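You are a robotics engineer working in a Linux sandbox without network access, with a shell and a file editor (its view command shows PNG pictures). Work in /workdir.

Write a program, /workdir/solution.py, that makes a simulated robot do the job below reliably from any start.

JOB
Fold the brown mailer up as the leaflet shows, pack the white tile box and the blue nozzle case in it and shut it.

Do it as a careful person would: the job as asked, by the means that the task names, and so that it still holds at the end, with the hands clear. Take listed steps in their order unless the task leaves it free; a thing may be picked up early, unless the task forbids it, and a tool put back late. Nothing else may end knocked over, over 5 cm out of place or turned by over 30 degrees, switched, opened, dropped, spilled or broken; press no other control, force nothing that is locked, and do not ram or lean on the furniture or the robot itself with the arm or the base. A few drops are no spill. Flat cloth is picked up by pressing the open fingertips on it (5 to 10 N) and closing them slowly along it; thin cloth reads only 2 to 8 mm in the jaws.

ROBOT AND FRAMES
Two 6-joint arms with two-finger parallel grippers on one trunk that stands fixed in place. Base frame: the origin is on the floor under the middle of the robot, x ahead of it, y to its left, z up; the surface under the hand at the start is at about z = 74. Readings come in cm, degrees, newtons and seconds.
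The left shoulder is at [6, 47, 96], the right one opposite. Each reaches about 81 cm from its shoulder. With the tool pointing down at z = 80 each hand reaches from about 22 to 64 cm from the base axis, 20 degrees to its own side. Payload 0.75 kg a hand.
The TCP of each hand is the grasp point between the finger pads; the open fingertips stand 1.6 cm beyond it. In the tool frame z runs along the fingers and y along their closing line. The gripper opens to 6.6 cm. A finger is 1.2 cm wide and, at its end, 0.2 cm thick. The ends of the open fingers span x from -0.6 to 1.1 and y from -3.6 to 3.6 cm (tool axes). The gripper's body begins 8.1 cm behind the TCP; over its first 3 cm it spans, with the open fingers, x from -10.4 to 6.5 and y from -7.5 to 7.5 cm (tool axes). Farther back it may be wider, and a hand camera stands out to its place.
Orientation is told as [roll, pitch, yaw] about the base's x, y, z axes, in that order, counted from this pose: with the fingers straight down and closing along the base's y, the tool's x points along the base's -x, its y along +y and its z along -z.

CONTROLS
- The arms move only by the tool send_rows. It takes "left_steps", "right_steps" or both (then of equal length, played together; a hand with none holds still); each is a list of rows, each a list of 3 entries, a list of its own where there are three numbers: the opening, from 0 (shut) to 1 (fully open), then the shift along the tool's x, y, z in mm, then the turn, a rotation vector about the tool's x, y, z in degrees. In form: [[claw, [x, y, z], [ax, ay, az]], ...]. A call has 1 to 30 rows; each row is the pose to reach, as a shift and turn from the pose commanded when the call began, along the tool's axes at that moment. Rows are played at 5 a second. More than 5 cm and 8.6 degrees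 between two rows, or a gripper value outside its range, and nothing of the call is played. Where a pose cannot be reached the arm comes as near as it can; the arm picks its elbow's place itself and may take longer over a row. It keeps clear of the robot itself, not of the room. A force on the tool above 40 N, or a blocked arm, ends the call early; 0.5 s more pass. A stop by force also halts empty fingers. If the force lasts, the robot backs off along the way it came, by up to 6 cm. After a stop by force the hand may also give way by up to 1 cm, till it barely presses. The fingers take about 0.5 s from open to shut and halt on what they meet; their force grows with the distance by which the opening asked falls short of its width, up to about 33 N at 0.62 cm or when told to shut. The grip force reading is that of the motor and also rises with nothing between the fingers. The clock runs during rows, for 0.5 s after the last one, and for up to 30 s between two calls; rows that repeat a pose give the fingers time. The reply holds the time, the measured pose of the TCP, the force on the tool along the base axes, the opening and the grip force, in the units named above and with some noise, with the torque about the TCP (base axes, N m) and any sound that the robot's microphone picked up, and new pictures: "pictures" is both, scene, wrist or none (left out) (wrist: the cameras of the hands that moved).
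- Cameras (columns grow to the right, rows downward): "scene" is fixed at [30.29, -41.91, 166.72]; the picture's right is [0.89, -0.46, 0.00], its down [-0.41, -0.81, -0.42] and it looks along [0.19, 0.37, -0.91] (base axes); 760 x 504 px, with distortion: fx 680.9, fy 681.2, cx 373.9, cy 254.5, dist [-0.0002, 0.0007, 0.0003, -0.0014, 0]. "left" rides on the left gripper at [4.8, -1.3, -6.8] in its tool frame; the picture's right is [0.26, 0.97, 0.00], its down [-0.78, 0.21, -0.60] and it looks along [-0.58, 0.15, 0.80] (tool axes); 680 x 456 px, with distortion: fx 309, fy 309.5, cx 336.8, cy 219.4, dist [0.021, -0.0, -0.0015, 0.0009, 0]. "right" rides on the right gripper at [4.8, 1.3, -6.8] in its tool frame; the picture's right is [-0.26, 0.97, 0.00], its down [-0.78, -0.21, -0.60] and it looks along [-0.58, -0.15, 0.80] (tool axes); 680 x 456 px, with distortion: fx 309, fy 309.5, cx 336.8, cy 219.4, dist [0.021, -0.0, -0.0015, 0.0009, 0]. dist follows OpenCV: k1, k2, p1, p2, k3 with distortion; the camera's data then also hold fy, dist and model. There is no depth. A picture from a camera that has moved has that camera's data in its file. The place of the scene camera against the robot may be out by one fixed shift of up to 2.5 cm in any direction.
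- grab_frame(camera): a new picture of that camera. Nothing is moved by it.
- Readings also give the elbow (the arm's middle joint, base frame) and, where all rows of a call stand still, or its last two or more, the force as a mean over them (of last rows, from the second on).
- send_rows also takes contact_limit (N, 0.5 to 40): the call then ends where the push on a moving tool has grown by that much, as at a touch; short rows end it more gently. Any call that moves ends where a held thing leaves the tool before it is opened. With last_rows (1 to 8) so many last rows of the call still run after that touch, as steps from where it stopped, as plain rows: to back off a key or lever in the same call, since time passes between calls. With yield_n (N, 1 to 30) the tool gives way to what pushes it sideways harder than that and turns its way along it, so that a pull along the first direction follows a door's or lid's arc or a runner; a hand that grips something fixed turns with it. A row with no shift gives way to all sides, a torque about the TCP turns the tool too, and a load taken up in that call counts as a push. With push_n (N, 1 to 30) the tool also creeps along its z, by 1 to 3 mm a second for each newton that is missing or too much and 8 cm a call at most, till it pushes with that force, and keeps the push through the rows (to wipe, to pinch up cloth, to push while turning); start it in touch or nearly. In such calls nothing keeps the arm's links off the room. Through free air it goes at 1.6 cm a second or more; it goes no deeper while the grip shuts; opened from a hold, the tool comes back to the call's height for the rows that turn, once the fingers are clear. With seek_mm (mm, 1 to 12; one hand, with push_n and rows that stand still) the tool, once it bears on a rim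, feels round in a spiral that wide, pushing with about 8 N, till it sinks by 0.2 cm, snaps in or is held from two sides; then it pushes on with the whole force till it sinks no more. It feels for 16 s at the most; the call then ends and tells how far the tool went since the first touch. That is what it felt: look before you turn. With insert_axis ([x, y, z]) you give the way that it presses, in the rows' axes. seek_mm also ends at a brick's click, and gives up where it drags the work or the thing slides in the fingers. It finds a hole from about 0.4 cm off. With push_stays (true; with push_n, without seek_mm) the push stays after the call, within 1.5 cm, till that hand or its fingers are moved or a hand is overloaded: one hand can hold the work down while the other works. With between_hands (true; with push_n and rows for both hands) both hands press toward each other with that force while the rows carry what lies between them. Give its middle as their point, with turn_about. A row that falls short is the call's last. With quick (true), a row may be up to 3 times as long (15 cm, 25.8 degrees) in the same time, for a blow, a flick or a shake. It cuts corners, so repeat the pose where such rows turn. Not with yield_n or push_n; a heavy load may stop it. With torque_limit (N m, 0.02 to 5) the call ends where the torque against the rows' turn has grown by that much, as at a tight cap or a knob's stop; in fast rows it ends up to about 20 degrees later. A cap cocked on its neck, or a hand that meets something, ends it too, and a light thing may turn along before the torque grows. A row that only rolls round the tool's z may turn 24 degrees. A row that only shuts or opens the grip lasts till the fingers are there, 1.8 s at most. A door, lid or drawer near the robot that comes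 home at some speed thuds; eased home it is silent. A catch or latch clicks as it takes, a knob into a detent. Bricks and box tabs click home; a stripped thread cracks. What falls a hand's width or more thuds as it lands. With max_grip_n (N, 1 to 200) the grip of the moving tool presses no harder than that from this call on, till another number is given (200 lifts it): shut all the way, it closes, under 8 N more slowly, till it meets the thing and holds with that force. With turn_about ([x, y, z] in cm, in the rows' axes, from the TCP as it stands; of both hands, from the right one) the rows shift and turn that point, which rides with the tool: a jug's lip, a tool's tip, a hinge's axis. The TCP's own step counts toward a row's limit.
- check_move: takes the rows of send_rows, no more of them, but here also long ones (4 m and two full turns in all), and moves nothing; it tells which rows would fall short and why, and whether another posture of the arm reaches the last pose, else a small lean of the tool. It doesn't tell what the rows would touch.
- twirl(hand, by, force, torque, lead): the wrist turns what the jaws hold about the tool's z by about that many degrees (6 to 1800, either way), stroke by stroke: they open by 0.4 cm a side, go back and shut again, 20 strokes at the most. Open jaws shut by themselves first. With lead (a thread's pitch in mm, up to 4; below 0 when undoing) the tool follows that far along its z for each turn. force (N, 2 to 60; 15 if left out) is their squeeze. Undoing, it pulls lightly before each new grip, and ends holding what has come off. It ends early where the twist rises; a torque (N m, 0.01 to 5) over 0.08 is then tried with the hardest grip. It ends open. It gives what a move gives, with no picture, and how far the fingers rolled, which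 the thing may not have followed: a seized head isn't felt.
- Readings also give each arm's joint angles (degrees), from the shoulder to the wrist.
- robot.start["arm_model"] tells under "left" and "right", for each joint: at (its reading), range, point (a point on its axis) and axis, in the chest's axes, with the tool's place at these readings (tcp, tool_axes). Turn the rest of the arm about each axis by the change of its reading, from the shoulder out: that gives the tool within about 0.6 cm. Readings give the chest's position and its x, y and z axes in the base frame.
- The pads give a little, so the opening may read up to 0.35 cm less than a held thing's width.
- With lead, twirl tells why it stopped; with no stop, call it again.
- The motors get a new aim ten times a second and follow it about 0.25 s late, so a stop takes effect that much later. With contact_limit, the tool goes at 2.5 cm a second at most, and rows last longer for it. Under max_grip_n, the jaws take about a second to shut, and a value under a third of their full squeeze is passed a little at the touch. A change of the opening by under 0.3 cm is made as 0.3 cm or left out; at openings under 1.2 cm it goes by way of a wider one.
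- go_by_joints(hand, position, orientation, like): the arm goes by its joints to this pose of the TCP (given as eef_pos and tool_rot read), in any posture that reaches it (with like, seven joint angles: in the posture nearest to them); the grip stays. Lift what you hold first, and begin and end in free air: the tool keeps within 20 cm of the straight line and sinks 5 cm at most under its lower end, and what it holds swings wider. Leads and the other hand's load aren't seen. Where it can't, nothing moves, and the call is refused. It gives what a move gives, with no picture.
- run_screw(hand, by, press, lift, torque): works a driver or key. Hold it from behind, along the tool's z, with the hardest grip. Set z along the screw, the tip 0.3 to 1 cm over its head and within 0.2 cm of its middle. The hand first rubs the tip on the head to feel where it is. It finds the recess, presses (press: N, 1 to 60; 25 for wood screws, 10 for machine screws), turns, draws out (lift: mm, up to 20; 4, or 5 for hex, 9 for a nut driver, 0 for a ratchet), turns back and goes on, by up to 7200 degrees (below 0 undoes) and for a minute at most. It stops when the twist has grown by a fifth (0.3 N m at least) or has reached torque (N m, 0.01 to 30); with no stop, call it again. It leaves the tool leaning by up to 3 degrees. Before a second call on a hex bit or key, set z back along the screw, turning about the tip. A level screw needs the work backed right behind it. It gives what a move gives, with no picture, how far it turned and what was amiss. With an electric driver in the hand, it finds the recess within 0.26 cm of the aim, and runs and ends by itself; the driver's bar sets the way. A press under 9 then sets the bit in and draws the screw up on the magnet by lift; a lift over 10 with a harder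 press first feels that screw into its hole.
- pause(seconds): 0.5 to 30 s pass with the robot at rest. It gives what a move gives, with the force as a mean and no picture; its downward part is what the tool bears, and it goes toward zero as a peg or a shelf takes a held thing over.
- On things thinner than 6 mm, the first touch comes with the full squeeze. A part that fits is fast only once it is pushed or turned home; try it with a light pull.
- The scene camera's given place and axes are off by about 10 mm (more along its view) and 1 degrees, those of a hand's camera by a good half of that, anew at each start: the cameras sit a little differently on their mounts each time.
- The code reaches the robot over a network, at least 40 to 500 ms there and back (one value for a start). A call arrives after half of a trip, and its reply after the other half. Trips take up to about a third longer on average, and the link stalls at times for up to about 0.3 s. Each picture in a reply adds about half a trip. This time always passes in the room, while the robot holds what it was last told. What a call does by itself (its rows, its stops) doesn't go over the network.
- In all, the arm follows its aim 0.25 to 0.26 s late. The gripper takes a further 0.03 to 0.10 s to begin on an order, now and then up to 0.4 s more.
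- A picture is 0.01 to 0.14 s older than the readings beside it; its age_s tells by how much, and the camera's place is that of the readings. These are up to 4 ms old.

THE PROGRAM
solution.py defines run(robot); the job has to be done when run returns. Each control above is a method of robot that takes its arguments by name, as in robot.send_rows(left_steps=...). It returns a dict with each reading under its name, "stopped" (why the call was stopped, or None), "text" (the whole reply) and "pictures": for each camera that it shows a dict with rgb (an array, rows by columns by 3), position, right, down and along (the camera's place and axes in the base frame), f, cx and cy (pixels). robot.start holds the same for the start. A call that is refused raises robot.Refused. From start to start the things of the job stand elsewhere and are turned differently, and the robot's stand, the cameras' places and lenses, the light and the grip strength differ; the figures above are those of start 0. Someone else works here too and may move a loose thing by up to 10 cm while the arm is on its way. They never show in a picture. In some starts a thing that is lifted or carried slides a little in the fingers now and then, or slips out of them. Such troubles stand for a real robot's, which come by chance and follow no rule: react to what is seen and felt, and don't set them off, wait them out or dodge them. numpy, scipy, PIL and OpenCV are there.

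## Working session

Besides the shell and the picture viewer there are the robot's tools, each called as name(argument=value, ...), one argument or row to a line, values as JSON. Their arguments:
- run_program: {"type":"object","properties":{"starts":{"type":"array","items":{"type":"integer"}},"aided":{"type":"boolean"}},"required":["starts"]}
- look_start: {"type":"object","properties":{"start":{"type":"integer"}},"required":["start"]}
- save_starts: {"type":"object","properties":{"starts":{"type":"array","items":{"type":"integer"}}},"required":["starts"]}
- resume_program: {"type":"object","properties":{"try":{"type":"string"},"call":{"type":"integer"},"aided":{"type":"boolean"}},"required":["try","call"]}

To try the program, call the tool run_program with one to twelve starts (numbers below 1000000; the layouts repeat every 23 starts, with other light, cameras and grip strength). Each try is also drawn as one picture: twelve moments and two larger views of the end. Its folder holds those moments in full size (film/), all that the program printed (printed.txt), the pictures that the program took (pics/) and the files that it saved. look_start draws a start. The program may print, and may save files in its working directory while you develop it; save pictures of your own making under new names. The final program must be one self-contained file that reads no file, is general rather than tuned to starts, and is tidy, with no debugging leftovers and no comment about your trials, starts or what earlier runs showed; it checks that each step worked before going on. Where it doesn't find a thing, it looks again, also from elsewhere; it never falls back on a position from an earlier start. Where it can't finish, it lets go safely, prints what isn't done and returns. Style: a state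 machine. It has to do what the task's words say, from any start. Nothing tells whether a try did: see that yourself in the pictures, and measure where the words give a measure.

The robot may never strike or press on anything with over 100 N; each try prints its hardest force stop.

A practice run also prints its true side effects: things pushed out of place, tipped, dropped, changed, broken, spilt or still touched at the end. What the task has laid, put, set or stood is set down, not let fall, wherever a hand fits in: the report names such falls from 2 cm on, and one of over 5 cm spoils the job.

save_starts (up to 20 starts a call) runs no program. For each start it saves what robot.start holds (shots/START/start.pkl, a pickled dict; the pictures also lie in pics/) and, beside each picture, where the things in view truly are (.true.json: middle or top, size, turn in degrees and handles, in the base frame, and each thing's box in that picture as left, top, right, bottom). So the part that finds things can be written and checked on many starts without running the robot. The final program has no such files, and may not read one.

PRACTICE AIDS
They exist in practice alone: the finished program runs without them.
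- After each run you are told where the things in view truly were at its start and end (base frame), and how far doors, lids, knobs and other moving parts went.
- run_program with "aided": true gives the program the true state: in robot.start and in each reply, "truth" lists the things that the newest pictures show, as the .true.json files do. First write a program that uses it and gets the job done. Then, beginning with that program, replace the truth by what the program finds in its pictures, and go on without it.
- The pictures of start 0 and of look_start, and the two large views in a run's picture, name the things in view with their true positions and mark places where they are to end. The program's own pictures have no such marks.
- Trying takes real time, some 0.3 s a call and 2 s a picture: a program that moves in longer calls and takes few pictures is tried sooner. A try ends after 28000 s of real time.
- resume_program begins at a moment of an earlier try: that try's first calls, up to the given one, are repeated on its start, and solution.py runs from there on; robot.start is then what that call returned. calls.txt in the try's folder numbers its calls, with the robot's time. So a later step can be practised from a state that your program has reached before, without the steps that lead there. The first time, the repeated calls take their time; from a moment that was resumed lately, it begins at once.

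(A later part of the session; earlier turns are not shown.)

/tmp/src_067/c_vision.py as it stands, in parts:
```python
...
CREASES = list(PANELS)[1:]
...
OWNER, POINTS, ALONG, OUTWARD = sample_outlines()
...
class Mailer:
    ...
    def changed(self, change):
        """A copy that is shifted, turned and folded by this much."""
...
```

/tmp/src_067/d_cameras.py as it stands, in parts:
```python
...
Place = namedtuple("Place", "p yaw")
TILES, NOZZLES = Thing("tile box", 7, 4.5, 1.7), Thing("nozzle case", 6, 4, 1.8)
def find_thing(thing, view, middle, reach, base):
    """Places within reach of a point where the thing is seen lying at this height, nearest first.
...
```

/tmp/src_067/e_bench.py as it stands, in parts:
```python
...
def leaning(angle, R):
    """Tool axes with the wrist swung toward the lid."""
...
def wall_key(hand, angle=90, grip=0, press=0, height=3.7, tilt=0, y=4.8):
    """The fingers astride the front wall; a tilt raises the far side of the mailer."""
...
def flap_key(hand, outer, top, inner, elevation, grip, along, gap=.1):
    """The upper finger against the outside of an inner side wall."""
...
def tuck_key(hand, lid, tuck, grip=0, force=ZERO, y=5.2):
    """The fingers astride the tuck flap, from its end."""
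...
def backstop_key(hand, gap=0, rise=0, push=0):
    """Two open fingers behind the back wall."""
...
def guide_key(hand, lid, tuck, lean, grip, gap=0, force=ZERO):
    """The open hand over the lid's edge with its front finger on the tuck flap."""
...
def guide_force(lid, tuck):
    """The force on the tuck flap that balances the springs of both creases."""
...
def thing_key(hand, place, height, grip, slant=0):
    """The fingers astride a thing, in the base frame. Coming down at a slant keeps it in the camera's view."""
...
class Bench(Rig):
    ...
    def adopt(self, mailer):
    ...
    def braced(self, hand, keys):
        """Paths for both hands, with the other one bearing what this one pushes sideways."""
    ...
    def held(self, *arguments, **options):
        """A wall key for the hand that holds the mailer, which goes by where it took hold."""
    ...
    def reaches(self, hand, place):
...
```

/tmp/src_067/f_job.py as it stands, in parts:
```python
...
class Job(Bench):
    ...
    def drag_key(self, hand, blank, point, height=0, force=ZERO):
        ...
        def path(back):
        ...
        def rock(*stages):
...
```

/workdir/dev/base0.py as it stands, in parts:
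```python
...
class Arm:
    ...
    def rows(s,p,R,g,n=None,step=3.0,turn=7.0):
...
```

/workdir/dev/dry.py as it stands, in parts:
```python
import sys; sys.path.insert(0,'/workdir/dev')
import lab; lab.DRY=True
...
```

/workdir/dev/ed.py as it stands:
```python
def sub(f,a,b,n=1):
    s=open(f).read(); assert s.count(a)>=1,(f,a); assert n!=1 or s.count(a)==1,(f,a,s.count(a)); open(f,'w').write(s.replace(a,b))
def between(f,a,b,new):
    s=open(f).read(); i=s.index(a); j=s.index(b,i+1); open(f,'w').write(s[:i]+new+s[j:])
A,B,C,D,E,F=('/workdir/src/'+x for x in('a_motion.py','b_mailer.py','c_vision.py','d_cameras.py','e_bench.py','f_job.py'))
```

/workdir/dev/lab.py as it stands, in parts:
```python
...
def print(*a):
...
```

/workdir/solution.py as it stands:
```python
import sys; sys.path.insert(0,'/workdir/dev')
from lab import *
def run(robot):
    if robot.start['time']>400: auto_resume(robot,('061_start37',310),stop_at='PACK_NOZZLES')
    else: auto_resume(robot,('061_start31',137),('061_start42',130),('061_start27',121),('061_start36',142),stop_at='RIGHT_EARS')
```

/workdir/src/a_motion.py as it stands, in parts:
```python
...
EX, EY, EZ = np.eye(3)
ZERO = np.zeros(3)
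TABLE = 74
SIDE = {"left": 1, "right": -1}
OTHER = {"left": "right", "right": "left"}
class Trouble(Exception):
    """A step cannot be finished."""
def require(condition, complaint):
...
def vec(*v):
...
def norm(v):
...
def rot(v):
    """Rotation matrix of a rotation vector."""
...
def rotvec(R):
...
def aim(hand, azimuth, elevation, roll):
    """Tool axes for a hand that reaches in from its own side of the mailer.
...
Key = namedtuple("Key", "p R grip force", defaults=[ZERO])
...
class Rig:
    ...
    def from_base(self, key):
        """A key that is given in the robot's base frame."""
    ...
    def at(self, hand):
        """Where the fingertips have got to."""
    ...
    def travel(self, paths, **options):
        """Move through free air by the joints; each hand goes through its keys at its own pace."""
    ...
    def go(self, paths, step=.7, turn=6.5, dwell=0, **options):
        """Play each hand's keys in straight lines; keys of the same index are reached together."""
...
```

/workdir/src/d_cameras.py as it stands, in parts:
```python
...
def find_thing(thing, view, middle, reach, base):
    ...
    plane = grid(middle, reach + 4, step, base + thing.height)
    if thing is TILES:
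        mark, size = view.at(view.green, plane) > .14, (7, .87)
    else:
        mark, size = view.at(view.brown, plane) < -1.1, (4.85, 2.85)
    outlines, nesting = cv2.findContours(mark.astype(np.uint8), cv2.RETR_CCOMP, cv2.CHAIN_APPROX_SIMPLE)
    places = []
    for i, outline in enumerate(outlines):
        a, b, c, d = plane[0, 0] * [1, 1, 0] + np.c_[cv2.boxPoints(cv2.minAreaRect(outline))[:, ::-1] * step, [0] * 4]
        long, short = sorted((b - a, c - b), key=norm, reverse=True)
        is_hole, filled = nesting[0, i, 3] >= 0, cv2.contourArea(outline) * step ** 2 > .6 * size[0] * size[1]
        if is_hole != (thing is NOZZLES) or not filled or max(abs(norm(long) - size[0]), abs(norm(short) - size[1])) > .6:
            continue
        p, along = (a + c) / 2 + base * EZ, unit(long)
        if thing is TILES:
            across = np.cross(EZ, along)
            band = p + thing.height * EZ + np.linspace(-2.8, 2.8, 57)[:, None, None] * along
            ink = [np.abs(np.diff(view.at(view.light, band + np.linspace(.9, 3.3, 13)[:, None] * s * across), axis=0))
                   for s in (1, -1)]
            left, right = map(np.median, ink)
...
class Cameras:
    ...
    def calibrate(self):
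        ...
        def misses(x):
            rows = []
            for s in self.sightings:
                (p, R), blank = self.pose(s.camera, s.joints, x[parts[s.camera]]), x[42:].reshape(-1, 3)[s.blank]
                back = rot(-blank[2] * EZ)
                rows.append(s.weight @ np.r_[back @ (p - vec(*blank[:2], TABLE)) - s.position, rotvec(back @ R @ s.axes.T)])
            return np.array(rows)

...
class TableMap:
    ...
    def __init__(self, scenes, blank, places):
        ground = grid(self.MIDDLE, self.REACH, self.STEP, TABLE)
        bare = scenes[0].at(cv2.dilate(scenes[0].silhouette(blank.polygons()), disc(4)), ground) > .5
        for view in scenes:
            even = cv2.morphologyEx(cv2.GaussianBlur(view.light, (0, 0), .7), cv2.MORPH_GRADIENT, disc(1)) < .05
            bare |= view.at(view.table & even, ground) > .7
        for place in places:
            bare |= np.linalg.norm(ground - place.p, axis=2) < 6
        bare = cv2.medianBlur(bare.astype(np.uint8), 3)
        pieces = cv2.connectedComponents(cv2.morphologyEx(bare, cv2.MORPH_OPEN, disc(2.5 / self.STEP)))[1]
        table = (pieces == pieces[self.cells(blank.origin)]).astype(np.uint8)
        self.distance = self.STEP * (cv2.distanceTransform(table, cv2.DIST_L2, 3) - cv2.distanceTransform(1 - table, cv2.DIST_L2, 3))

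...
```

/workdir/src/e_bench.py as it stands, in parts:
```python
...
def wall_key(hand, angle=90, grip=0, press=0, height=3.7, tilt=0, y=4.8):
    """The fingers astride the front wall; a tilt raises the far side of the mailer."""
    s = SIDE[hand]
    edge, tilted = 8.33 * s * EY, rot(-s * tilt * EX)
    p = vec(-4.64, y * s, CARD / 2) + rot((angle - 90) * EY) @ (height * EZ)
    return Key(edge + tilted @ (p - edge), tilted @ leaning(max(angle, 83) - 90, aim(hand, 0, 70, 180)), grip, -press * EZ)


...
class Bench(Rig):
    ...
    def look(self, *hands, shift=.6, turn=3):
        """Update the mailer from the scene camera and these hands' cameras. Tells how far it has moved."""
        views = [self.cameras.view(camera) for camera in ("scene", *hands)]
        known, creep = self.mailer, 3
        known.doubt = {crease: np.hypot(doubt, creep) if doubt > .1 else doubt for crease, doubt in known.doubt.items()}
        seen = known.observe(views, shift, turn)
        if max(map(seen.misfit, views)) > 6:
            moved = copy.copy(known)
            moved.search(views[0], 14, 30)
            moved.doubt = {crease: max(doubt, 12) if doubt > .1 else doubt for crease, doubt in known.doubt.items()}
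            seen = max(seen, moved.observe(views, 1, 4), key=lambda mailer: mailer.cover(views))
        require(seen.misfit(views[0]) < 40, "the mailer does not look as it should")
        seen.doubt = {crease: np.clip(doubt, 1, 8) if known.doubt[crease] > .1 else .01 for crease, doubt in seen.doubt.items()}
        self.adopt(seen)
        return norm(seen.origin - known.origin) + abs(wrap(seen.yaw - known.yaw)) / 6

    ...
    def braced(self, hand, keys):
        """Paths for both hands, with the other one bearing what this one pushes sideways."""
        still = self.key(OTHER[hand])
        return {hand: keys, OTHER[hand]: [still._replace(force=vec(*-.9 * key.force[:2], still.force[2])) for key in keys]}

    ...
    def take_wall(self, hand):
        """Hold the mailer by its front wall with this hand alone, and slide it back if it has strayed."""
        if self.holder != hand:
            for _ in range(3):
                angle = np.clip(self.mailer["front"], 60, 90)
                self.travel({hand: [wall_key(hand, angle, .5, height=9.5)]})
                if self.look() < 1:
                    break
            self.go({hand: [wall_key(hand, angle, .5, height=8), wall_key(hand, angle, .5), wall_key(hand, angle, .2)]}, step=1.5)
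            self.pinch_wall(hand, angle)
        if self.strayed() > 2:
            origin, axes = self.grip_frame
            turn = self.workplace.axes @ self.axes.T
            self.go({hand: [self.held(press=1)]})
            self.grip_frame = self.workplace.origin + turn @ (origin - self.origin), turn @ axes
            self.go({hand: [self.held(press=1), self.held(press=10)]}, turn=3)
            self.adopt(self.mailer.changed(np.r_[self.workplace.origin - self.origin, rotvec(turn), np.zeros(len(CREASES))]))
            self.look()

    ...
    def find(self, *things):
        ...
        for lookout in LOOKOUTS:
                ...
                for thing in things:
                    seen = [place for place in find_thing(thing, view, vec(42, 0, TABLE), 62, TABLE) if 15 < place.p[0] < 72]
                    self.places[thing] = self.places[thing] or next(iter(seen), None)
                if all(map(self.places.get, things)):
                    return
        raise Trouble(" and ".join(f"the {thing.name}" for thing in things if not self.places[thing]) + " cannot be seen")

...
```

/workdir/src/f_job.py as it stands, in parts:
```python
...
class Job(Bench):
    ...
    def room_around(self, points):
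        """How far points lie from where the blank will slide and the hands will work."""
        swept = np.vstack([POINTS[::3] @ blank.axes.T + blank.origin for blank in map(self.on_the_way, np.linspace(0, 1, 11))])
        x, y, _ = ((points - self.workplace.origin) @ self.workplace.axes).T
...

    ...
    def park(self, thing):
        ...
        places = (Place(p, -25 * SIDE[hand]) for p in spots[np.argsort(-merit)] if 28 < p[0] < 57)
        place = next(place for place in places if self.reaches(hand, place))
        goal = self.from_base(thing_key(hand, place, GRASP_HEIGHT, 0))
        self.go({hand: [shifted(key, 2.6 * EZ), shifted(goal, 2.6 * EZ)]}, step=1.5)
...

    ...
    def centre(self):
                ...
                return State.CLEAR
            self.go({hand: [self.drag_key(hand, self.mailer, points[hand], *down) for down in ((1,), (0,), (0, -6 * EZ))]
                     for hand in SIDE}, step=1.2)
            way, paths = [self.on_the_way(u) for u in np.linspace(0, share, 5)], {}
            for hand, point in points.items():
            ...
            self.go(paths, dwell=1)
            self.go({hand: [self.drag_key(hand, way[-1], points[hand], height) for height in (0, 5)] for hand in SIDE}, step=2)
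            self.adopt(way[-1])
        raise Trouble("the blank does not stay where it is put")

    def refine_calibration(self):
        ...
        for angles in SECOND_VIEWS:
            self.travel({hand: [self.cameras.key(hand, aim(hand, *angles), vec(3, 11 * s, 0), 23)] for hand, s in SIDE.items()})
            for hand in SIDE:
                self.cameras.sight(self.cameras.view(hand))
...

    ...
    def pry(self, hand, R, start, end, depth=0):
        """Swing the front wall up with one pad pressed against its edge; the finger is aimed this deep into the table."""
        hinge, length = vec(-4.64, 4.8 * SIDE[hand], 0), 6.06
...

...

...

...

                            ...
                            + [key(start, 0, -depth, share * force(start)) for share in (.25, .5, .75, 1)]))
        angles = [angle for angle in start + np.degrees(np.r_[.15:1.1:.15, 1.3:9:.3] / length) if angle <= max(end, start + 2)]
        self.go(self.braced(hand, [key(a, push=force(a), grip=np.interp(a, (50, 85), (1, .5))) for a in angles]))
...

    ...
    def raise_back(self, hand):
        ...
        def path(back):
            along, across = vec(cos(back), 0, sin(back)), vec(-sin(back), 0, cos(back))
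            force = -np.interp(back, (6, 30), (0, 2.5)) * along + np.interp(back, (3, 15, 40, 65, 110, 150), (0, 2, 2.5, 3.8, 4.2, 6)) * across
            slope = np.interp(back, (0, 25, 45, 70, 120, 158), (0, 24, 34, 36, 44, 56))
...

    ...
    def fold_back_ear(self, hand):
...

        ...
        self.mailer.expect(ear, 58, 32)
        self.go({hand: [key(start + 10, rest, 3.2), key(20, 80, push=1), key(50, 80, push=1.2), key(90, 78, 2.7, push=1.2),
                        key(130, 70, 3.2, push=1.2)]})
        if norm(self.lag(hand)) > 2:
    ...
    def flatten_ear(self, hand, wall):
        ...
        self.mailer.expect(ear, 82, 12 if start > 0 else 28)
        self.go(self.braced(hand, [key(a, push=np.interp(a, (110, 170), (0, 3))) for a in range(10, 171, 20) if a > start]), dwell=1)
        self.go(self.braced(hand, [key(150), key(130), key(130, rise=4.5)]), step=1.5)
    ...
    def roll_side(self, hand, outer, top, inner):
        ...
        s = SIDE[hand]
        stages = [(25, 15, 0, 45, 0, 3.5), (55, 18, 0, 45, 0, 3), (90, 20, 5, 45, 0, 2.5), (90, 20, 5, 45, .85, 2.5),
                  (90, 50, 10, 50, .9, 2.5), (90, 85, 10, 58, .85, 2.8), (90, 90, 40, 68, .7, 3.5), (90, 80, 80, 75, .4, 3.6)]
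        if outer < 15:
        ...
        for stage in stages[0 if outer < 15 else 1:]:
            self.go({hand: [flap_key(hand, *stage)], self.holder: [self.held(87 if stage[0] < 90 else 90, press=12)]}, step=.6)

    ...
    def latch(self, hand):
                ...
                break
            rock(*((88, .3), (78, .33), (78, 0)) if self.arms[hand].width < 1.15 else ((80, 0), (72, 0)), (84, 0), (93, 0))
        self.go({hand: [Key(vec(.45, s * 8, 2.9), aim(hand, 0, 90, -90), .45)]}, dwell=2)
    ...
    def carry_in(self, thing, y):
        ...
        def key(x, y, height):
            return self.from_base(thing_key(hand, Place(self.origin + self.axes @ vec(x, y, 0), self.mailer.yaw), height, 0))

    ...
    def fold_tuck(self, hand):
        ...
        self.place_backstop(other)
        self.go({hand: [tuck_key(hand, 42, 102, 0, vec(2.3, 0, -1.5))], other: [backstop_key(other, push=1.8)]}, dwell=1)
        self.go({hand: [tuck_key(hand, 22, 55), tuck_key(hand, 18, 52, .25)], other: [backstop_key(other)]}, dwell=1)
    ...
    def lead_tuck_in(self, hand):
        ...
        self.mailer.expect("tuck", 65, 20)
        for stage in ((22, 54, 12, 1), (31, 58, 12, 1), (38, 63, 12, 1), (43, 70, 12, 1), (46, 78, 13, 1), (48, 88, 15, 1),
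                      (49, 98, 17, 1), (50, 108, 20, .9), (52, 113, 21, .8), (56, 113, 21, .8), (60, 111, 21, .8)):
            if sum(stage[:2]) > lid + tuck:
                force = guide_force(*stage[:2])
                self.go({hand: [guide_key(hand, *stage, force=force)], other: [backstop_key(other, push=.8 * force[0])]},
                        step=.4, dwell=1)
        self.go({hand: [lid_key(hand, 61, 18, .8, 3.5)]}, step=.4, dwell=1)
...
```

```bash
cd /workdir; python3 - <<'EOF'
import sys; sys.path.insert(0,'/workdir/dev')
from ed import *
sub(D,'a, b, c, d = plane','a, b, c, _ = plane')
sub(D,'''        if is_hole != (thing is NOZZLES) or not filled or max(abs(norm(long) - size[0]), abs(norm(short) - size[1])) > .6:''',
'''        off_size = max(abs(norm(long) - size[0]), abs(norm(short) - size[1]))
        if is_hole != (thing is NOZZLES) or not filled or off_size > .6:''')
sub(D,'''                back = rot(-blank[2] * EZ)
                rows.append(s.weight @ np.r_[back @ (p - vec(*blank[:2], TABLE)) - s.position, rotvec(back @ R @ s.axes.T)])''',
'''                back, origin = rot(-blank[2] * EZ), vec(*blank[:2], TABLE)
                rows.append(s.weight @ np.r_[back @ (p - origin) - s.position, rotvec(back @ R @ s.axes.T)])''')
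sub(D,'''        self.distance = self.STEP * (cv2.distanceTransform(table, cv2.DIST_L2, 3) - cv2.distanceTransform(1 - table, cv2.DIST_L2, 3))''',
'''        inside, outside = (cv2.distanceTransform(mask, cv2.DIST_L2, 3) for mask in (table, 1 - table))
        self.distance = self.STEP * (inside - outside)''')
sub(E,'''    return Key(edge + tilted @ (p - edge), tilted @ leaning(max(angle, 83) - 90, aim(hand, 0, 70, 180)), grip, -press * EZ)''',
'''    R = leaning(max(angle, 83) - 90, aim(hand, 0, 70, 180))
    return Key(edge + tilted @ (p - edge), tilted @ R, grip, -press * EZ)''')
sub(E,'''        seen.doubt = {crease: np.clip(doubt, 1, 8) if known.doubt[crease] > .1 else .01 for crease, doubt in seen.doubt.items()}''',
'''        seen.doubt = {crease: np.clip(doubt, 1, 8) if known.doubt[crease] > .1 else .01
                      for crease, doubt in seen.doubt.items()}''')
sub(E,'''        return {hand: keys, OTHER[hand]: [still._replace(force=vec(*-.9 * key.force[:2], still.force[2])) for key in keys]}''',
'''        bearing = [still._replace(force=vec(*-.9 * key.force[:2], still.force[2])) for key in keys]
        return {hand: keys, OTHER[hand]: bearing}''')
sub(E,'''            self.go({hand: [wall_key(hand, angle, .5, height=8), wall_key(hand, angle, .5), wall_key(hand, angle, .2)]}, step=1.5)''',
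'''            astride = [wall_key(hand, angle, .5, height=8), wall_key(hand, angle, .5), wall_key(hand, angle, .2)]
            self.go({hand: astride}, step=1.5)''')
sub(E,'''            self.adopt(self.mailer.changed(np.r_[self.workplace.origin - self.origin, rotvec(turn), np.zeros(len(CREASES))]))''',
'''            shift = self.workplace.origin - self.origin
            self.adopt(self.mailer.changed(np.r_[shift, rotvec(turn), np.zeros(len(CREASES))]))''')
sub(E,'''                    seen = [place for place in find_thing(thing, view, vec(42, 0, TABLE), 62, TABLE) if 15 < place.p[0] < 72]
                    self.places[thing] = self.places[thing] or next(iter(seen), None)
''','''                    seen = find_thing(thing, view, vec(42, 0, TABLE), 62, TABLE)
                    self.places[thing] = self.places[thing] or next((at for at in seen if 15 < at.p[0] < 72), None)
''')
sub(E,'''        raise Trouble(" and ".join(f"the {thing.name}" for thing in things if not self.places[thing]) + " cannot be seen")''',
'''        missing = " and ".join(f"the {thing.name}" for thing in things if not self.places[thing])
        raise Trouble(f"{missing} cannot be seen")''')
sub(F,'''        swept = np.vstack([POINTS[::3] @ blank.axes.T + blank.origin for blank in map(self.on_the_way, np.linspace(0, 1, 11))])''',
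'''        way = map(self.on_the_way, np.linspace(0, 1, 11))
        swept = np.vstack([POINTS[::3] @ blank.axes.T + blank.origin for blank in way])''')
sub(F,'''        place = next(place for place in places if self.reaches(hand, place))
''','''        place = next((place for place in places if self.reaches(hand, place)), None)
        require(place, f"there is no room for the {thing.name}")
''')
sub(F,'''            self.go({hand: [self.drag_key(hand, self.mailer, points[hand], *down) for down in ((1,), (0,), (0, -6 * EZ))]
                     for hand in SIDE}, step=1.2)
''','''            down = ((1, ZERO), (0, ZERO), (0, -6 * EZ))
            self.go({hand: [self.drag_key(hand, self.mailer, points[hand], *stage) for stage in down] for hand in SIDE},
                    step=1.2)
''')
sub(F,'''            self.go({hand: [self.drag_key(hand, way[-1], points[hand], height) for height in (0, 5)] for hand in SIDE}, step=2)''',
'''            self.go({hand: [self.drag_key(hand, way[-1], points[hand], height) for height in (0, 5)] for hand in SIDE},
                    step=2)''')
sub(F,'''            self.travel({hand: [self.cameras.key(hand, aim(hand, *angles), vec(3, 11 * s, 0), 23)] for hand, s in SIDE.items()})''',
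'''            self.travel({hand: [self.cameras.key(hand, aim(hand, *angles), vec(3, 11 * s, 0), 23)]
                         for hand, s in SIDE.items()})''')
sub(F,'''"""Swing the front wall up with one pad pressed against its edge; the finger is aimed this deep into the table."""''',
'''"""Swing the front wall up with one pad pressed against its edge, aiming this deep into the table."""''')
sub(F,'''        angles = [angle for angle in start + np.degrees(np.r_[.15:1.1:.15, 1.3:9:.3] / length) if angle <= max(end, start + 2)]''',
'''        angles = start + np.degrees(np.r_[.15:1.1:.15, 1.3:9:.3] / length)
        angles = angles[angles <= max(end, start + 2)]''')
sub(F,'''            force = -np.interp(back, (6, 30), (0, 2.5)) * along + np.interp(back, (3, 15, 40, 65, 110, 150), (0, 2, 2.5, 3.8, 4.2, 6)) * across''',
'''            force = (np.interp(back, (3, 15, 40, 65, 110, 150), (0, 2, 2.5, 3.8, 4.2, 6)) * across
                     - np.interp(back, (6, 30), (0, 2.5)) * along)''')
sub(F,'''        self.go({hand: [key(start + 10, rest, 3.2), key(20, 80, push=1), key(50, 80, push=1.2), key(90, 78, 2.7, push=1.2),
                        key(130, 70, 3.2, push=1.2)]})''',
'''        self.go({hand: [key(start + 10, rest, 3.2), key(20, 80, push=1), key(50, 80, push=1.2),
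                        key(90, 78, 2.7, push=1.2), key(130, 70, 3.2, push=1.2)]})''')
sub(F,'''        self.go(self.braced(hand, [key(a, push=np.interp(a, (110, 170), (0, 3))) for a in range(10, 171, 20) if a > start]), dwell=1)''',
'''        sweep = [key(angle, push=np.interp(angle, (110, 170), (0, 3))) for angle in range(10, 171, 20) if angle > start]
        self.go(self.braced(hand, sweep), dwell=1)''')
sub(F,'''        stages = [(25, 15, 0, 45, 0, 3.5), (55, 18, 0, 45, 0, 3), (90, 20, 5, 45, 0, 2.5), (90, 20, 5, 45, .85, 2.5),
                  (90, 50, 10, 50, .9, 2.5), (90, 85, 10, 58, .85, 2.8), (90, 90, 40, 68, .7, 3.5), (90, 80, 80, 75, .4, 3.6)]''',
'''        # The angles of the three creases, the hand's elevation and opening, and where it touches the inner wall.
        stages = [(25, 15, 0, 45, 0, 3.5), (55, 18, 0, 45, 0, 3), (90, 20, 5, 45, 0, 2.5), (90, 20, 5, 45, .85, 2.5),
                  (90, 50, 10, 50, .9, 2.5), (90, 85, 10, 58, .85, 2.8), (90, 90, 40, 68, .7, 3.5),
                  (90, 80, 80, 75, .4, 3.6)]''')
sub(F,'''            self.go({hand: [flap_key(hand, *stage)], self.holder: [self.held(87 if stage[0] < 90 else 90, press=12)]}, step=.6)''',
'''            holding = self.held(87 if stage[0] < 90 else 90, press=12)
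            self.go({hand: [flap_key(hand, *stage)], self.holder: [holding]}, step=.6)''')
sub(F,'''            rock(*((88, .3), (78, .33), (78, 0)) if self.arms[hand].width < 1.15 else ((80, 0), (72, 0)), (84, 0), (93, 0))''',
'''            outward = ((88, .3), (78, .33), (78, 0)) if self.arms[hand].width < 1.15 else ((80, 0), (72, 0))
            rock(*outward, (84, 0), (93, 0))''')
sub(F,'''            return self.from_base(thing_key(hand, Place(self.origin + self.axes @ vec(x, y, 0), self.mailer.yaw), height, 0))''',
'''            place = Place(self.origin + self.axes @ vec(x, y, 0), self.mailer.yaw)
            return self.from_base(thing_key(hand, place, height, 0))''')
sub(F,'''        self.go({hand: [tuck_key(hand, 42, 102, 0, vec(2.3, 0, -1.5))], other: [backstop_key(other, push=1.8)]}, dwell=1)''',
'''        creasing = tuck_key(hand, 42, 102, 0, vec(2.3, 0, -1.5))
        self.go({hand: [creasing], other: [backstop_key(other, push=1.8)]}, dwell=1)''')
sub(F,'''        for stage in ((22, 54, 12, 1), (31, 58, 12, 1), (38, 63, 12, 1), (43, 70, 12, 1), (46, 78, 13, 1), (48, 88, 15, 1),
                      (49, 98, 17, 1), (50, 108, 20, .9), (52, 113, 21, .8), (56, 113, 21, .8), (60, 111, 21, .8)):
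            if sum(stage[:2]) > lid + tuck:
                force = guide_force(*stage[:2])
                self.go({hand: [guide_key(hand, *stage, force=force)], other: [backstop_key(other, push=.8 * force[0])]},
                        step=.4, dwell=1)''',
'''        # The angles of lid and tuck flap, and the hand's lean and opening.
        stages = ((22, 54, 12, 1), (31, 58, 12, 1), (38, 63, 12, 1), (43, 70, 12, 1), (46, 78, 13, 1), (48, 88, 15, 1),
                  (49, 98, 17, 1), (50, 108, 20, .9), (52, 113, 21, .8), (56, 113, 21, .8), (60, 111, 21, .8))
        for stage in stages:
            if sum(stage[:2]) > lid + tuck:
                key = guide_key(hand, *stage, force=guide_force(*stage[:2]))
                self.go({hand: [key], other: [backstop_key(other, push=.8 * key.force[0])]}, step=.4, dwell=1)''')
EOF
for f in src/*.py; do awk 'length>120{print FILENAME":"FNR": "$0}' $f; done; cat dev/dry.py | head -60; time python3 dev/dry.py NONE 3 2>&1 | tail -8 | cut -c1-200
```

```text
import sys; sys.path.insert(0,'/workdir/dev')
import lab; lab.DRY=True
from lab import *
import geo,json
def truths(i):
    T={}
    for c in('left','right','scene'):
        d=json.load(open(f'/workdir/shots/{i}/pics/000_{c}.true.json')); T.update({t['name']:t for t in d['things']})
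    return T
class Fake:
    class Refused(Exception): pass
    def __init__(s,start): s.start=start
class DryCameras(Cameras):
    def view(s,camera):
        g=s.rig; g.t+=.5; g.pictures+=1
        if camera!='scene': return None
        if not hasattr(s,'sv'):
            s.sv=View(g.robot.start['pictures']['scene'],*s.scene,vec(1,1,1.5,1,1,1)); ch,_=g.real.adjust([s.sv],np.full(6,1e-3)); s.sv=s.sv.moved(ch[-6:])
        return s.sv
    def sight(s,v): return True
    def calibrate(s): return s.rig.mailer or s.rig.real
class DryJob(Job):
    def __init__(s,i,verbose=False):
        s.T=truths(i); m=s.T['brown mailer']; s.real=Mailer(vec(*m['centre'][:2],74),wrap(m['yaw']+90)); s.t=0; s.pictures=0; s.verbose=verbose
        s.things={t:Place(vec(*s.T[n]['centre'][:2],74),s.T[n]['yaw']) for t,n in NAMES.items() if n in s.T}; s.low=[]; s.carried=None; s.calls=0; s.said=set()
        super().__init__(Fake(pickle.load(open(f'/workdir/shots/{i}/start.pkl','rb')))); s.cameras.__class__=DryCameras
    def call(s,control,**k):
        for a in s.arms.values(): a.measured=a.goal.copy(); a.width=max(a.grip*6.6,.3)
        s.calls+=1; s.t+=.8+.2*len(k.get('left_steps') or k.get('right_steps') or []); return {'stopped':None,'text':''}
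    def look(s,*hands,**k):
        s.mailer.angles={k:np.float64(v) for k,v in s.mailer.angles.items()}; s.t+=1.5*(1+len(hands)); s.pictures+=1+len(hands); return 0
    def make_room(s):
        if os.environ.get('WP'):
            x,y,a=map(float,os.environ['WP'].split(',')); s.workplace=Mailer(vec(x,y,74),a); s.things={TILES:Place(vec(40,42,74),0),NOZZLES:Place(vec(40,-42,74),0)}; s.places=dict(s.things); return
        return super().make_room()
    def spot_thing(s,thing,*a): s.t+=.5; s.pictures+=1; return s.things.get(thing) if sys._getframe(1).f_code.co_name!='set_down' or len(a[0])==2 else None
    def find(s,*things):
        s.stand_back(*LOOKOUTS[0]); s.places.update({t:s.things[t] for t in things})
    def check_grip(s,*a): pass
    def pick(s,thing):
        s.carried=thing; return super().pick(thing)
    def pull_nearer(s,hand,thing):
        super().pull_nearer(hand,thing); p=s.origin+s.axes@s.at(hand); p[2]=74; print('   pulled',thing.name,s.things[thing].p,'->',p); s.things[thing]=s.things[thing]._replace(p=p)
    def set_down(s,hand,thing,key):
        p=s.origin+s.axes@(key.p+.45*key.R[:,0]); p[2]=74; new=Place(p,heading(s.axes@key.R[:,0])); 
        if s.state is State.CLEAR: print('   park',thing.name,s.things[thing].p[:2],'->',p[:2],hand)
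        s.things[thing]=new; super().set_down(hand,thing,key); s.carried=None
    def latch(s,hand): super().latch(hand); return True
    def play(s,plan,**k):
        travel=sys._getframe(1).f_code.co_name=='travel'; a={SHORT[c]:v for c,v in s.mailer.angles.items()} if s.mailer else {}; worst={}; ap=99
        def bad(n,v): worst[n]=min(round(v,1),worst.get(n,99))
        n=len(next(iter(plan.values())))
        for i in range(n-1,-1,-1 if travel else -3):
            K={h:(*s.local(*s.arms[h].tip(plan[h][i][0])),plan[h][i][1]) if h in plan else s.key(h)[:3] for h in SIDE}
            if norm(K['left'][0]-K['right'][0])<35: ap=min(ap,geo.apart(K['left'],K['right']))
            for h in plan:
                if K[h][0][2]>22: continue
                if travel and a:
                    for m,v in geo.clear(*K[h],h,a,1.0).items(): bad(h[0]+':'+m,v)
                P=np.vstack(list(geo.cloud(*K[h],h).values())); W=P@s.axes.T+s.origin
   go lead_tuck_in:718<shut:736 apart 2.0 
   go lead_tuck_in:728<shut:736 apart 1.9 
   go shut:740 apart 2.3 
   go shut:740 apart 1.9 
   go shut:740 apart 1.8 
   go shut:742 apart 2.4 
The mailer is folded, packed and shut.
   end DONE t=872 workplace [36.1  0. ] 0
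real	1m3.682s
user	1m3.511s
sys	0m0.174s
```

```bash
cd /workdir; cat src/*.py > solution.py; cp -r src /tmp/src_068; python3 -c "import solution; print('ok')"; rm -rf __pycache__; wc solution.py
```

```text
ok
 1878 11106 92354 solution.py
```

run_program(
  starts=[100,101,102,103,104,105,106,107,108,109,110,111],
)

```text
start 100: the program ran to its end; ended at 759 s after 468 calls; force stops 0; side effects: none; picture: runs/068_start100/film.png
truly, at the start (base frame, cm): brown mailer middle [28.1, -3.3, 74.1], turned -73.0 degrees; white tile box middle [47.5, 22.8, 74.8], turned -72.0 degrees; brown mailer inside top [28.5, -3.2, 74.3], turned -73.0 degrees; blue nozzle case middle [39.6, -25.8, 74.9], turned -125.0 degrees; brown mailer left back ear middle [32.4, 8.4, 74.1], turned to 0.0 degrees (shut 90.0, open 0.0); brown mailer left lid wing middle [39.9, 10.1, 74.1], turned to 0.0 degrees (shut 90.0, open 0.0); brown mailer left outer wall middle [24.8, 7.6, 74.1], turned to -0.0 degrees (shut 90.0, open 0.0); brown mailer left wall top middle [23.8, 10.8, 74.1], turned to -0.0 degrees (shut 90.0, open 0.0); brown mailer left inner wall middle [22.8, 14.0, 74.1], turned to -0.0 degrees (shut 90.0, open 0.0); brown mailer back wall middle [35.5, -1.1, 74.1], turned to -0.0 degrees (shut 90.0, open 0.0); brown mailer lid middle [42.7, 1.1, 74.1], turned to -0.0 degrees (shut 90.0, open 0.0); brown mailer left front ear middle [18.0, 4.0, 74.1], turned to -0.0 degrees (shut 90.0, open 0.0); brown mailer tuck flap middle [49.5, 3.2, 74.1], turned to -0.0 degrees (shut 90.0, open 0.0); brown mailer front wall middle [20.8, -5.6, 74.1], turned to 0.0 degrees (shut 90.0, open 0.0); brown mailer right inner wall middle [33.3, -20.6, 74.1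], turned to -0.0 degrees (shut 90.0, open 0.0); brown mailer right wall top middle [32.4, -17.5, 74.1], turned to -0.0 degrees (shut 90.0, open 0.0)
truly, at the end (base frame, cm): brown mailer middle [36.5, -0.4, 74.1], turned -92.0 degrees; brown mailer right wall top middle [36.2, -8.4, 80.3], turned to 86.9 degrees (shut 90.0, open 0.0); brown mailer left wall top middle [36.7, 7.6, 80.3], turned to 89.4 degrees (shut 90.0, open 0.0); brown mailer right outer wall middle [36.2, -8.8, 77.2], turned to 89.5 degrees (shut 90.0, open 0.0); brown mailer right lid wing middle [36.4, -7.7, 77.8], turned to 89.0 degrees (shut 90.0, open 0.0); brown mailer right inner wall middle [36.2, -8.0, 77.3], turned to 92.4 degrees (shut 90.0, open 0.0); brown mailer left outer wall middle [36.7, 7.9, 77.2], turned to 89.5 degrees (shut 90.0, open 0.0); brown mailer left inner wall middle [36.7, 7.2, 77.3], turned to 89.9 degrees (shut 90.0, open 0.0); brown mailer left lid wing middle [36.9, 6.7, 77.8], turned to 92.2 degrees (shut 90.0, open 0.0); brown mailer lid middle [36.5, -0.4, 80.0], turned to 91.5 degrees (shut 90.0, open 0.0); brown mailer front wall middle [31.8, -0.3, 77.2], turned to 89.2 degrees (shut 90.0, open 0.0); brown mailer tuck flap middle [32.1, -0.3, 77.1], turned to 88.1 degrees (shut 90.0, open 0.0); brown mailer back wall middle [41.0, -0.5, 77.2], turned to 91.2 degrees (shut 90.0, open 0.0)
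truly, parts that move: brown mailer left back ear turns from 90 (shut) to 0 (open) degrees: 0 at the start, -19.1 to 128.4 on the way, 89.4 at the end; brown mailer left lid wing turns from 90 (shut) to 0 (open) degrees: 0 at the start, -0.3 to 172 on the way, 92.2 at the end; brown mailer left outer wall turns from 90 (shut) to 0 (open) degrees: -0 at the start, -0 to 90.5 on the way, 89.5 at the end; brown mailer left wall top turns from 90 (shut) to 0 (open) degrees: -0 at the start, -0 to 98.9 on the way, 89.4 at the end; brown mailer left inner wall turns from 90 (shut) to 0 (open) degrees: -0 at the start, -0 to 117.9 on the way, 89.9 at the end; brown mailer back wall turns from 90 (shut) to 0 (open) degrees: -0 at the start, -0.1 to 144.1 on the way, 91.2 at the end; brown mailer lid turns from 90 (shut) to 0 (open) degrees: -0 at the start, -91.5 to 91.5 on the way, 91.5 at the end; brown mailer left front ear turns from 90 (shut) to 0 (open) degrees: -0 at the start, -0 to 172 on the way, 89.4 at the end
The mailer is folded, packed and shut.

start 101: the program ran to its end; ended at 730 s after 464 calls; force stops 0; side effects: none; picture: runs/068_start101/film.png
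truly, at the start (base frame, cm): brown mailer middle [41.0, -14.8, 74.1], turned -106.0 degrees; white tile box middle [44.5, 15.1, 74.8], turned -78.0 degrees; brown mailer inside top [41.4, -15.0, 74.3], turned -106.0 degrees; blue nozzle case middle [48.5, -41.2, 74.9], turned -119.0 degrees; brown mailer right inner wall middle [36.2, -32.3, 74.1], turned to -0.0 degrees (shut 90.0, open 0.0); brown mailer right wall top middle [37.1, -29.1, 74.1], turned to -0.0 degrees (shut 90.0, open 0.0); brown mailer right outer wall middle [38.0, -25.8, 74.1], turned to -0.0 degrees (shut 90.0, open 0.0); brown mailer right back ear middle [45.6, -26.5, 74.1], turned to 0.0 degrees (shut 90.0, open 0.0); brown mailer left front ear middle [36.5, -3.2, 74.1], turned to -0.0 degrees (shut 90.0, open 0.0); brown mailer right front ear middle [31.1, -22.5, 74.1], turned to -0.0 degrees (shut 90.0, open 0.0); brown mailer left wall top middle [45.0, -0.6, 74.1], turned to -0.0 degrees (shut 90.0, open 0.0); brown mailer left inner wall middle [45.9, 2.6, 74.1], turned to -0.0 degrees (shut 90.0, open 0.0); brown mailer right lid wing middle [53.1, -28.0, 74.1], turned to 0.0 degrees (shut 90.0, open 0.0); brown mailer left outer wall middle [44.1, -3.9, 74.1], turned to -0.0 degrees (shut 90.0, open 0.0); brown mailer front wall middle [33.7, -12.8, 74.1], turned to 0.0 degrees (shut 90.0, open 0.0); brown mailer back wall middle [48.5, -16.9, 74.1], turned to -0.0 degrees (shut 90.0, open 0.0)
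truly, at the end (base frame, cm): brown mailer left wall top middle [37.3, 8.6, 80.2], turned to 91.3 degrees (shut 90.0, open 0.0); brown mailer right wall top middle [36.2, -7.4, 80.2], turned to 94.3 degrees (shut 90.0, open 0.0); brown mailer left outer wall middle [37.3, 8.9, 77.2], turned to 89.5 degrees (shut 90.0, open 0.0); brown mailer left lid wing middle [37.4, 7.7, 77.8], turned to 90.5 degrees (shut 90.0, open 0.0); brown mailer left inner wall middle [37.2, 8.2, 77.3], turned to 88.1 degrees (shut 90.0, open 0.0); brown mailer right outer wall middle [36.2, -7.8, 77.2], turned to 89.6 degrees (shut 90.0, open 0.0); brown mailer right lid wing middle [36.5, -6.6, 77.8], turned to 89.7 degrees (shut 90.0, open 0.0); brown mailer right inner wall middle [36.2, -7.1, 77.2], turned to 85.0 degrees (shut 90.0, open 0.0); brown mailer lid middle [36.8, 0.6, 80.0], turned to 91.5 degrees (shut 90.0, open 0.0); brown mailer front wall middle [32.1, 0.9, 77.2], turned to 89.2 degrees (shut 90.0, open 0.0); brown mailer tuck flap middle [32.4, 0.8, 77.1], turned to 88.1 degrees (shut 90.0, open 0.0); brown mailer back wall middle [41.3, 0.3, 77.2], turned to 91.3 degrees (shut 90.0, open 0.0)
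truly, parts that move: brown mailer right inner wall turns from 90 (shut) to 0 (open) degrees: -0 at the start, -0 to 116.2 on the way, 85 at the end; brown mailer right wall top turns from 90 (shut) to 0 (open) degrees: -0 at the start, -0 to 99.2 on the way, 94.3 at the end; brown mailer right outer wall turns from 90 (shut) to 0 (open) degrees: -0 at the start, -0 to 90.4 on the way, 89.6 at the end; brown mailer right back ear turns from 90 (shut) to 0 (open) degrees: 0 at the start, -19.8 to 172 on the way, 89.4 at the end; brown mailer left front ear turns from 90 (shut) to 0 (open) degrees: -0 at the start, -0 to 172 on the way, 89.4 at the end; brown mailer right front ear turns from 90 (shut) to 0 (open) degrees: -0 at the start, -0 to 172 on the way, 89.4 at the end; brown mailer left wall top turns from 90 (shut) to 0 (open) degrees: -0 at the start, -0 to 98.6 on the way, 91.3 at the end; brown mailer left inner wall turns from 90 (shut) to 0 (open) degrees: -0 at the start, -0 to 115.3 on the way, 88.1 at the end
The mailer is folded, packed and shut.

start 102: the program ran to its end; ended at 768 s after 457 calls; force stops 0; side effects: none; picture: runs/068_start102/film.png
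truly, at the start (base frame, cm): brown mailer middle [31.0, -5.9, 74.1], turned -107.0 degrees; white tile box middle [26.8, 22.7, 74.8], turned -43.0 degrees; brown mailer inside top [31.4, -6.0, 74.3], turned -107.0 degrees; blue nozzle case middle [32.5, -38.1, 74.9], turned -129.0 degrees; brown mailer right lid wing middle [42.9, -19.2, 74.1], turned to 0.0 degrees (shut 90.0, open 0.0); brown mailer right back ear middle [35.4, -17.6, 74.1], turned to 0.0 degrees (shut 90.0, open 0.0); brown mailer right inner wall middle [25.9, -23.2, 74.1], turned to -0.0 degrees (shut 90.0, open 0.0); brown mailer right wall top middle [26.8, -20.1, 74.1], turned to -0.0 degrees (shut 90.0, open 0.0); brown mailer right outer wall middle [27.8, -16.8, 74.1], turned to -0.0 degrees (shut 90.0, open 0.0); brown mailer lid middle [45.6, -10.2, 74.1], turned to -0.0 degrees (shut 90.0, open 0.0); brown mailer back wall middle [38.4, -8.1, 74.1], turned to -0.0 degrees (shut 90.0, open 0.0); brown mailer tuck flap middle [52.5, -12.3, 74.1], turned to -0.0 degrees (shut 90.0, open 0.0); brown mailer left front ear middle [26.6, 5.8, 74.1], turned to -0.0 degrees (shut 90.0, open 0.0); brown mailer right front ear middle [20.9, -13.4, 74.1], turned to -0.0 degrees (shut 90.0, open 0.0); brown mailer left outer wall middle [34.3, 5.0, 74.1], turned to -0.0 degrees (shut 90.0, open 0.0); brown mailer left wall top middle [35.2, 8.3, 74.1], turned to -0.0 degrees (shut 90.0, open 0.0)
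truly, at the end (base frame, cm): brown mailer middle [36.2, 0.4, 74.1], turned -95.0 degrees; brown mailer left wall top middle [36.9, 8.4, 80.2], turned to 91.4 degrees (shut 90.0, open 0.0); brown mailer right wall top middle [35.6, -7.6, 80.2], turned to 91.8 degrees (shut 90.0, open 0.0); brown mailer left outer wall middle [36.9, 8.8, 77.2], turned to 89.5 degrees (shut 90.0, open 0.0); brown mailer right outer wall middle [35.6, -7.9, 77.2], turned to 89.5 degrees (shut 90.0, open 0.0); brown mailer left inner wall middle [36.8, 8.1, 77.3], turned to 87.9 degrees (shut 90.0, open 0.0); brown mailer left lid wing middle [37.0, 7.5, 77.8], turned to 91.8 degrees (shut 90.0, open 0.0); brown mailer right lid wing middle [35.9, -6.7, 77.8], turned to 90.1 degrees (shut 90.0, open 0.0); brown mailer right inner wall middle [35.6, -7.2, 77.3], turned to 87.6 degrees (shut 90.0, open 0.0); brown mailer lid middle [36.3, 0.4, 80.0], turned to 91.5 degrees (shut 90.0, open 0.0); brown mailer front wall middle [31.6, 0.8, 77.2], turned to 89.2 degrees (shut 90.0, open 0.0); brown mailer tuck flap middle [31.8, 0.8, 77.1], turned to 88.1 degrees (shut 90.0, open 0.0); brown mailer back wall middle [40.8, 0.1, 77.2], turned to 91.3 degrees (shut 90.0, open 0.0)
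truly, parts that move: brown mailer right lid wing turns from 90 (shut) to 0 (open) degrees: 0 at the start, -0.3 to 172 on the way, 90.1 at the end; brown mailer right back ear turns from 90 (shut) to 0 (open) degrees: 0 at the start, -26.3 to 172 on the way, 89.4 at the end; brown mailer right inner wall turns from 90 (shut) to 0 (open) degrees: -0 at the start, -0 to 109 on the way, 87.6 at the end; brown mailer right wall top turns from 90 (shut) to 0 (open) degrees: -0 at the start, -0 to 99.3 on the way, 91.8 at the end; brown mailer right outer wall turns from 90 (shut) to 0 (open) degrees: -0 at the start, -0 to 90.4 on the way, 89.5 at the end; brown mailer lid turns from 90 (shut) to 0 (open) degrees: -0 at the start, -94.6 to 91.5 on the way, 91.5 at the end; brown mailer back wall turns from 90 (shut) to 0 (open) degrees: -0 at the start, -0.1 to 146.5 on the way, 91.3 at the end; brown mailer tuck flap turns from 90 (shut) to 0 (open) degrees: -0 at the start, -0 to 117.8 on the way, 88.1 at the end
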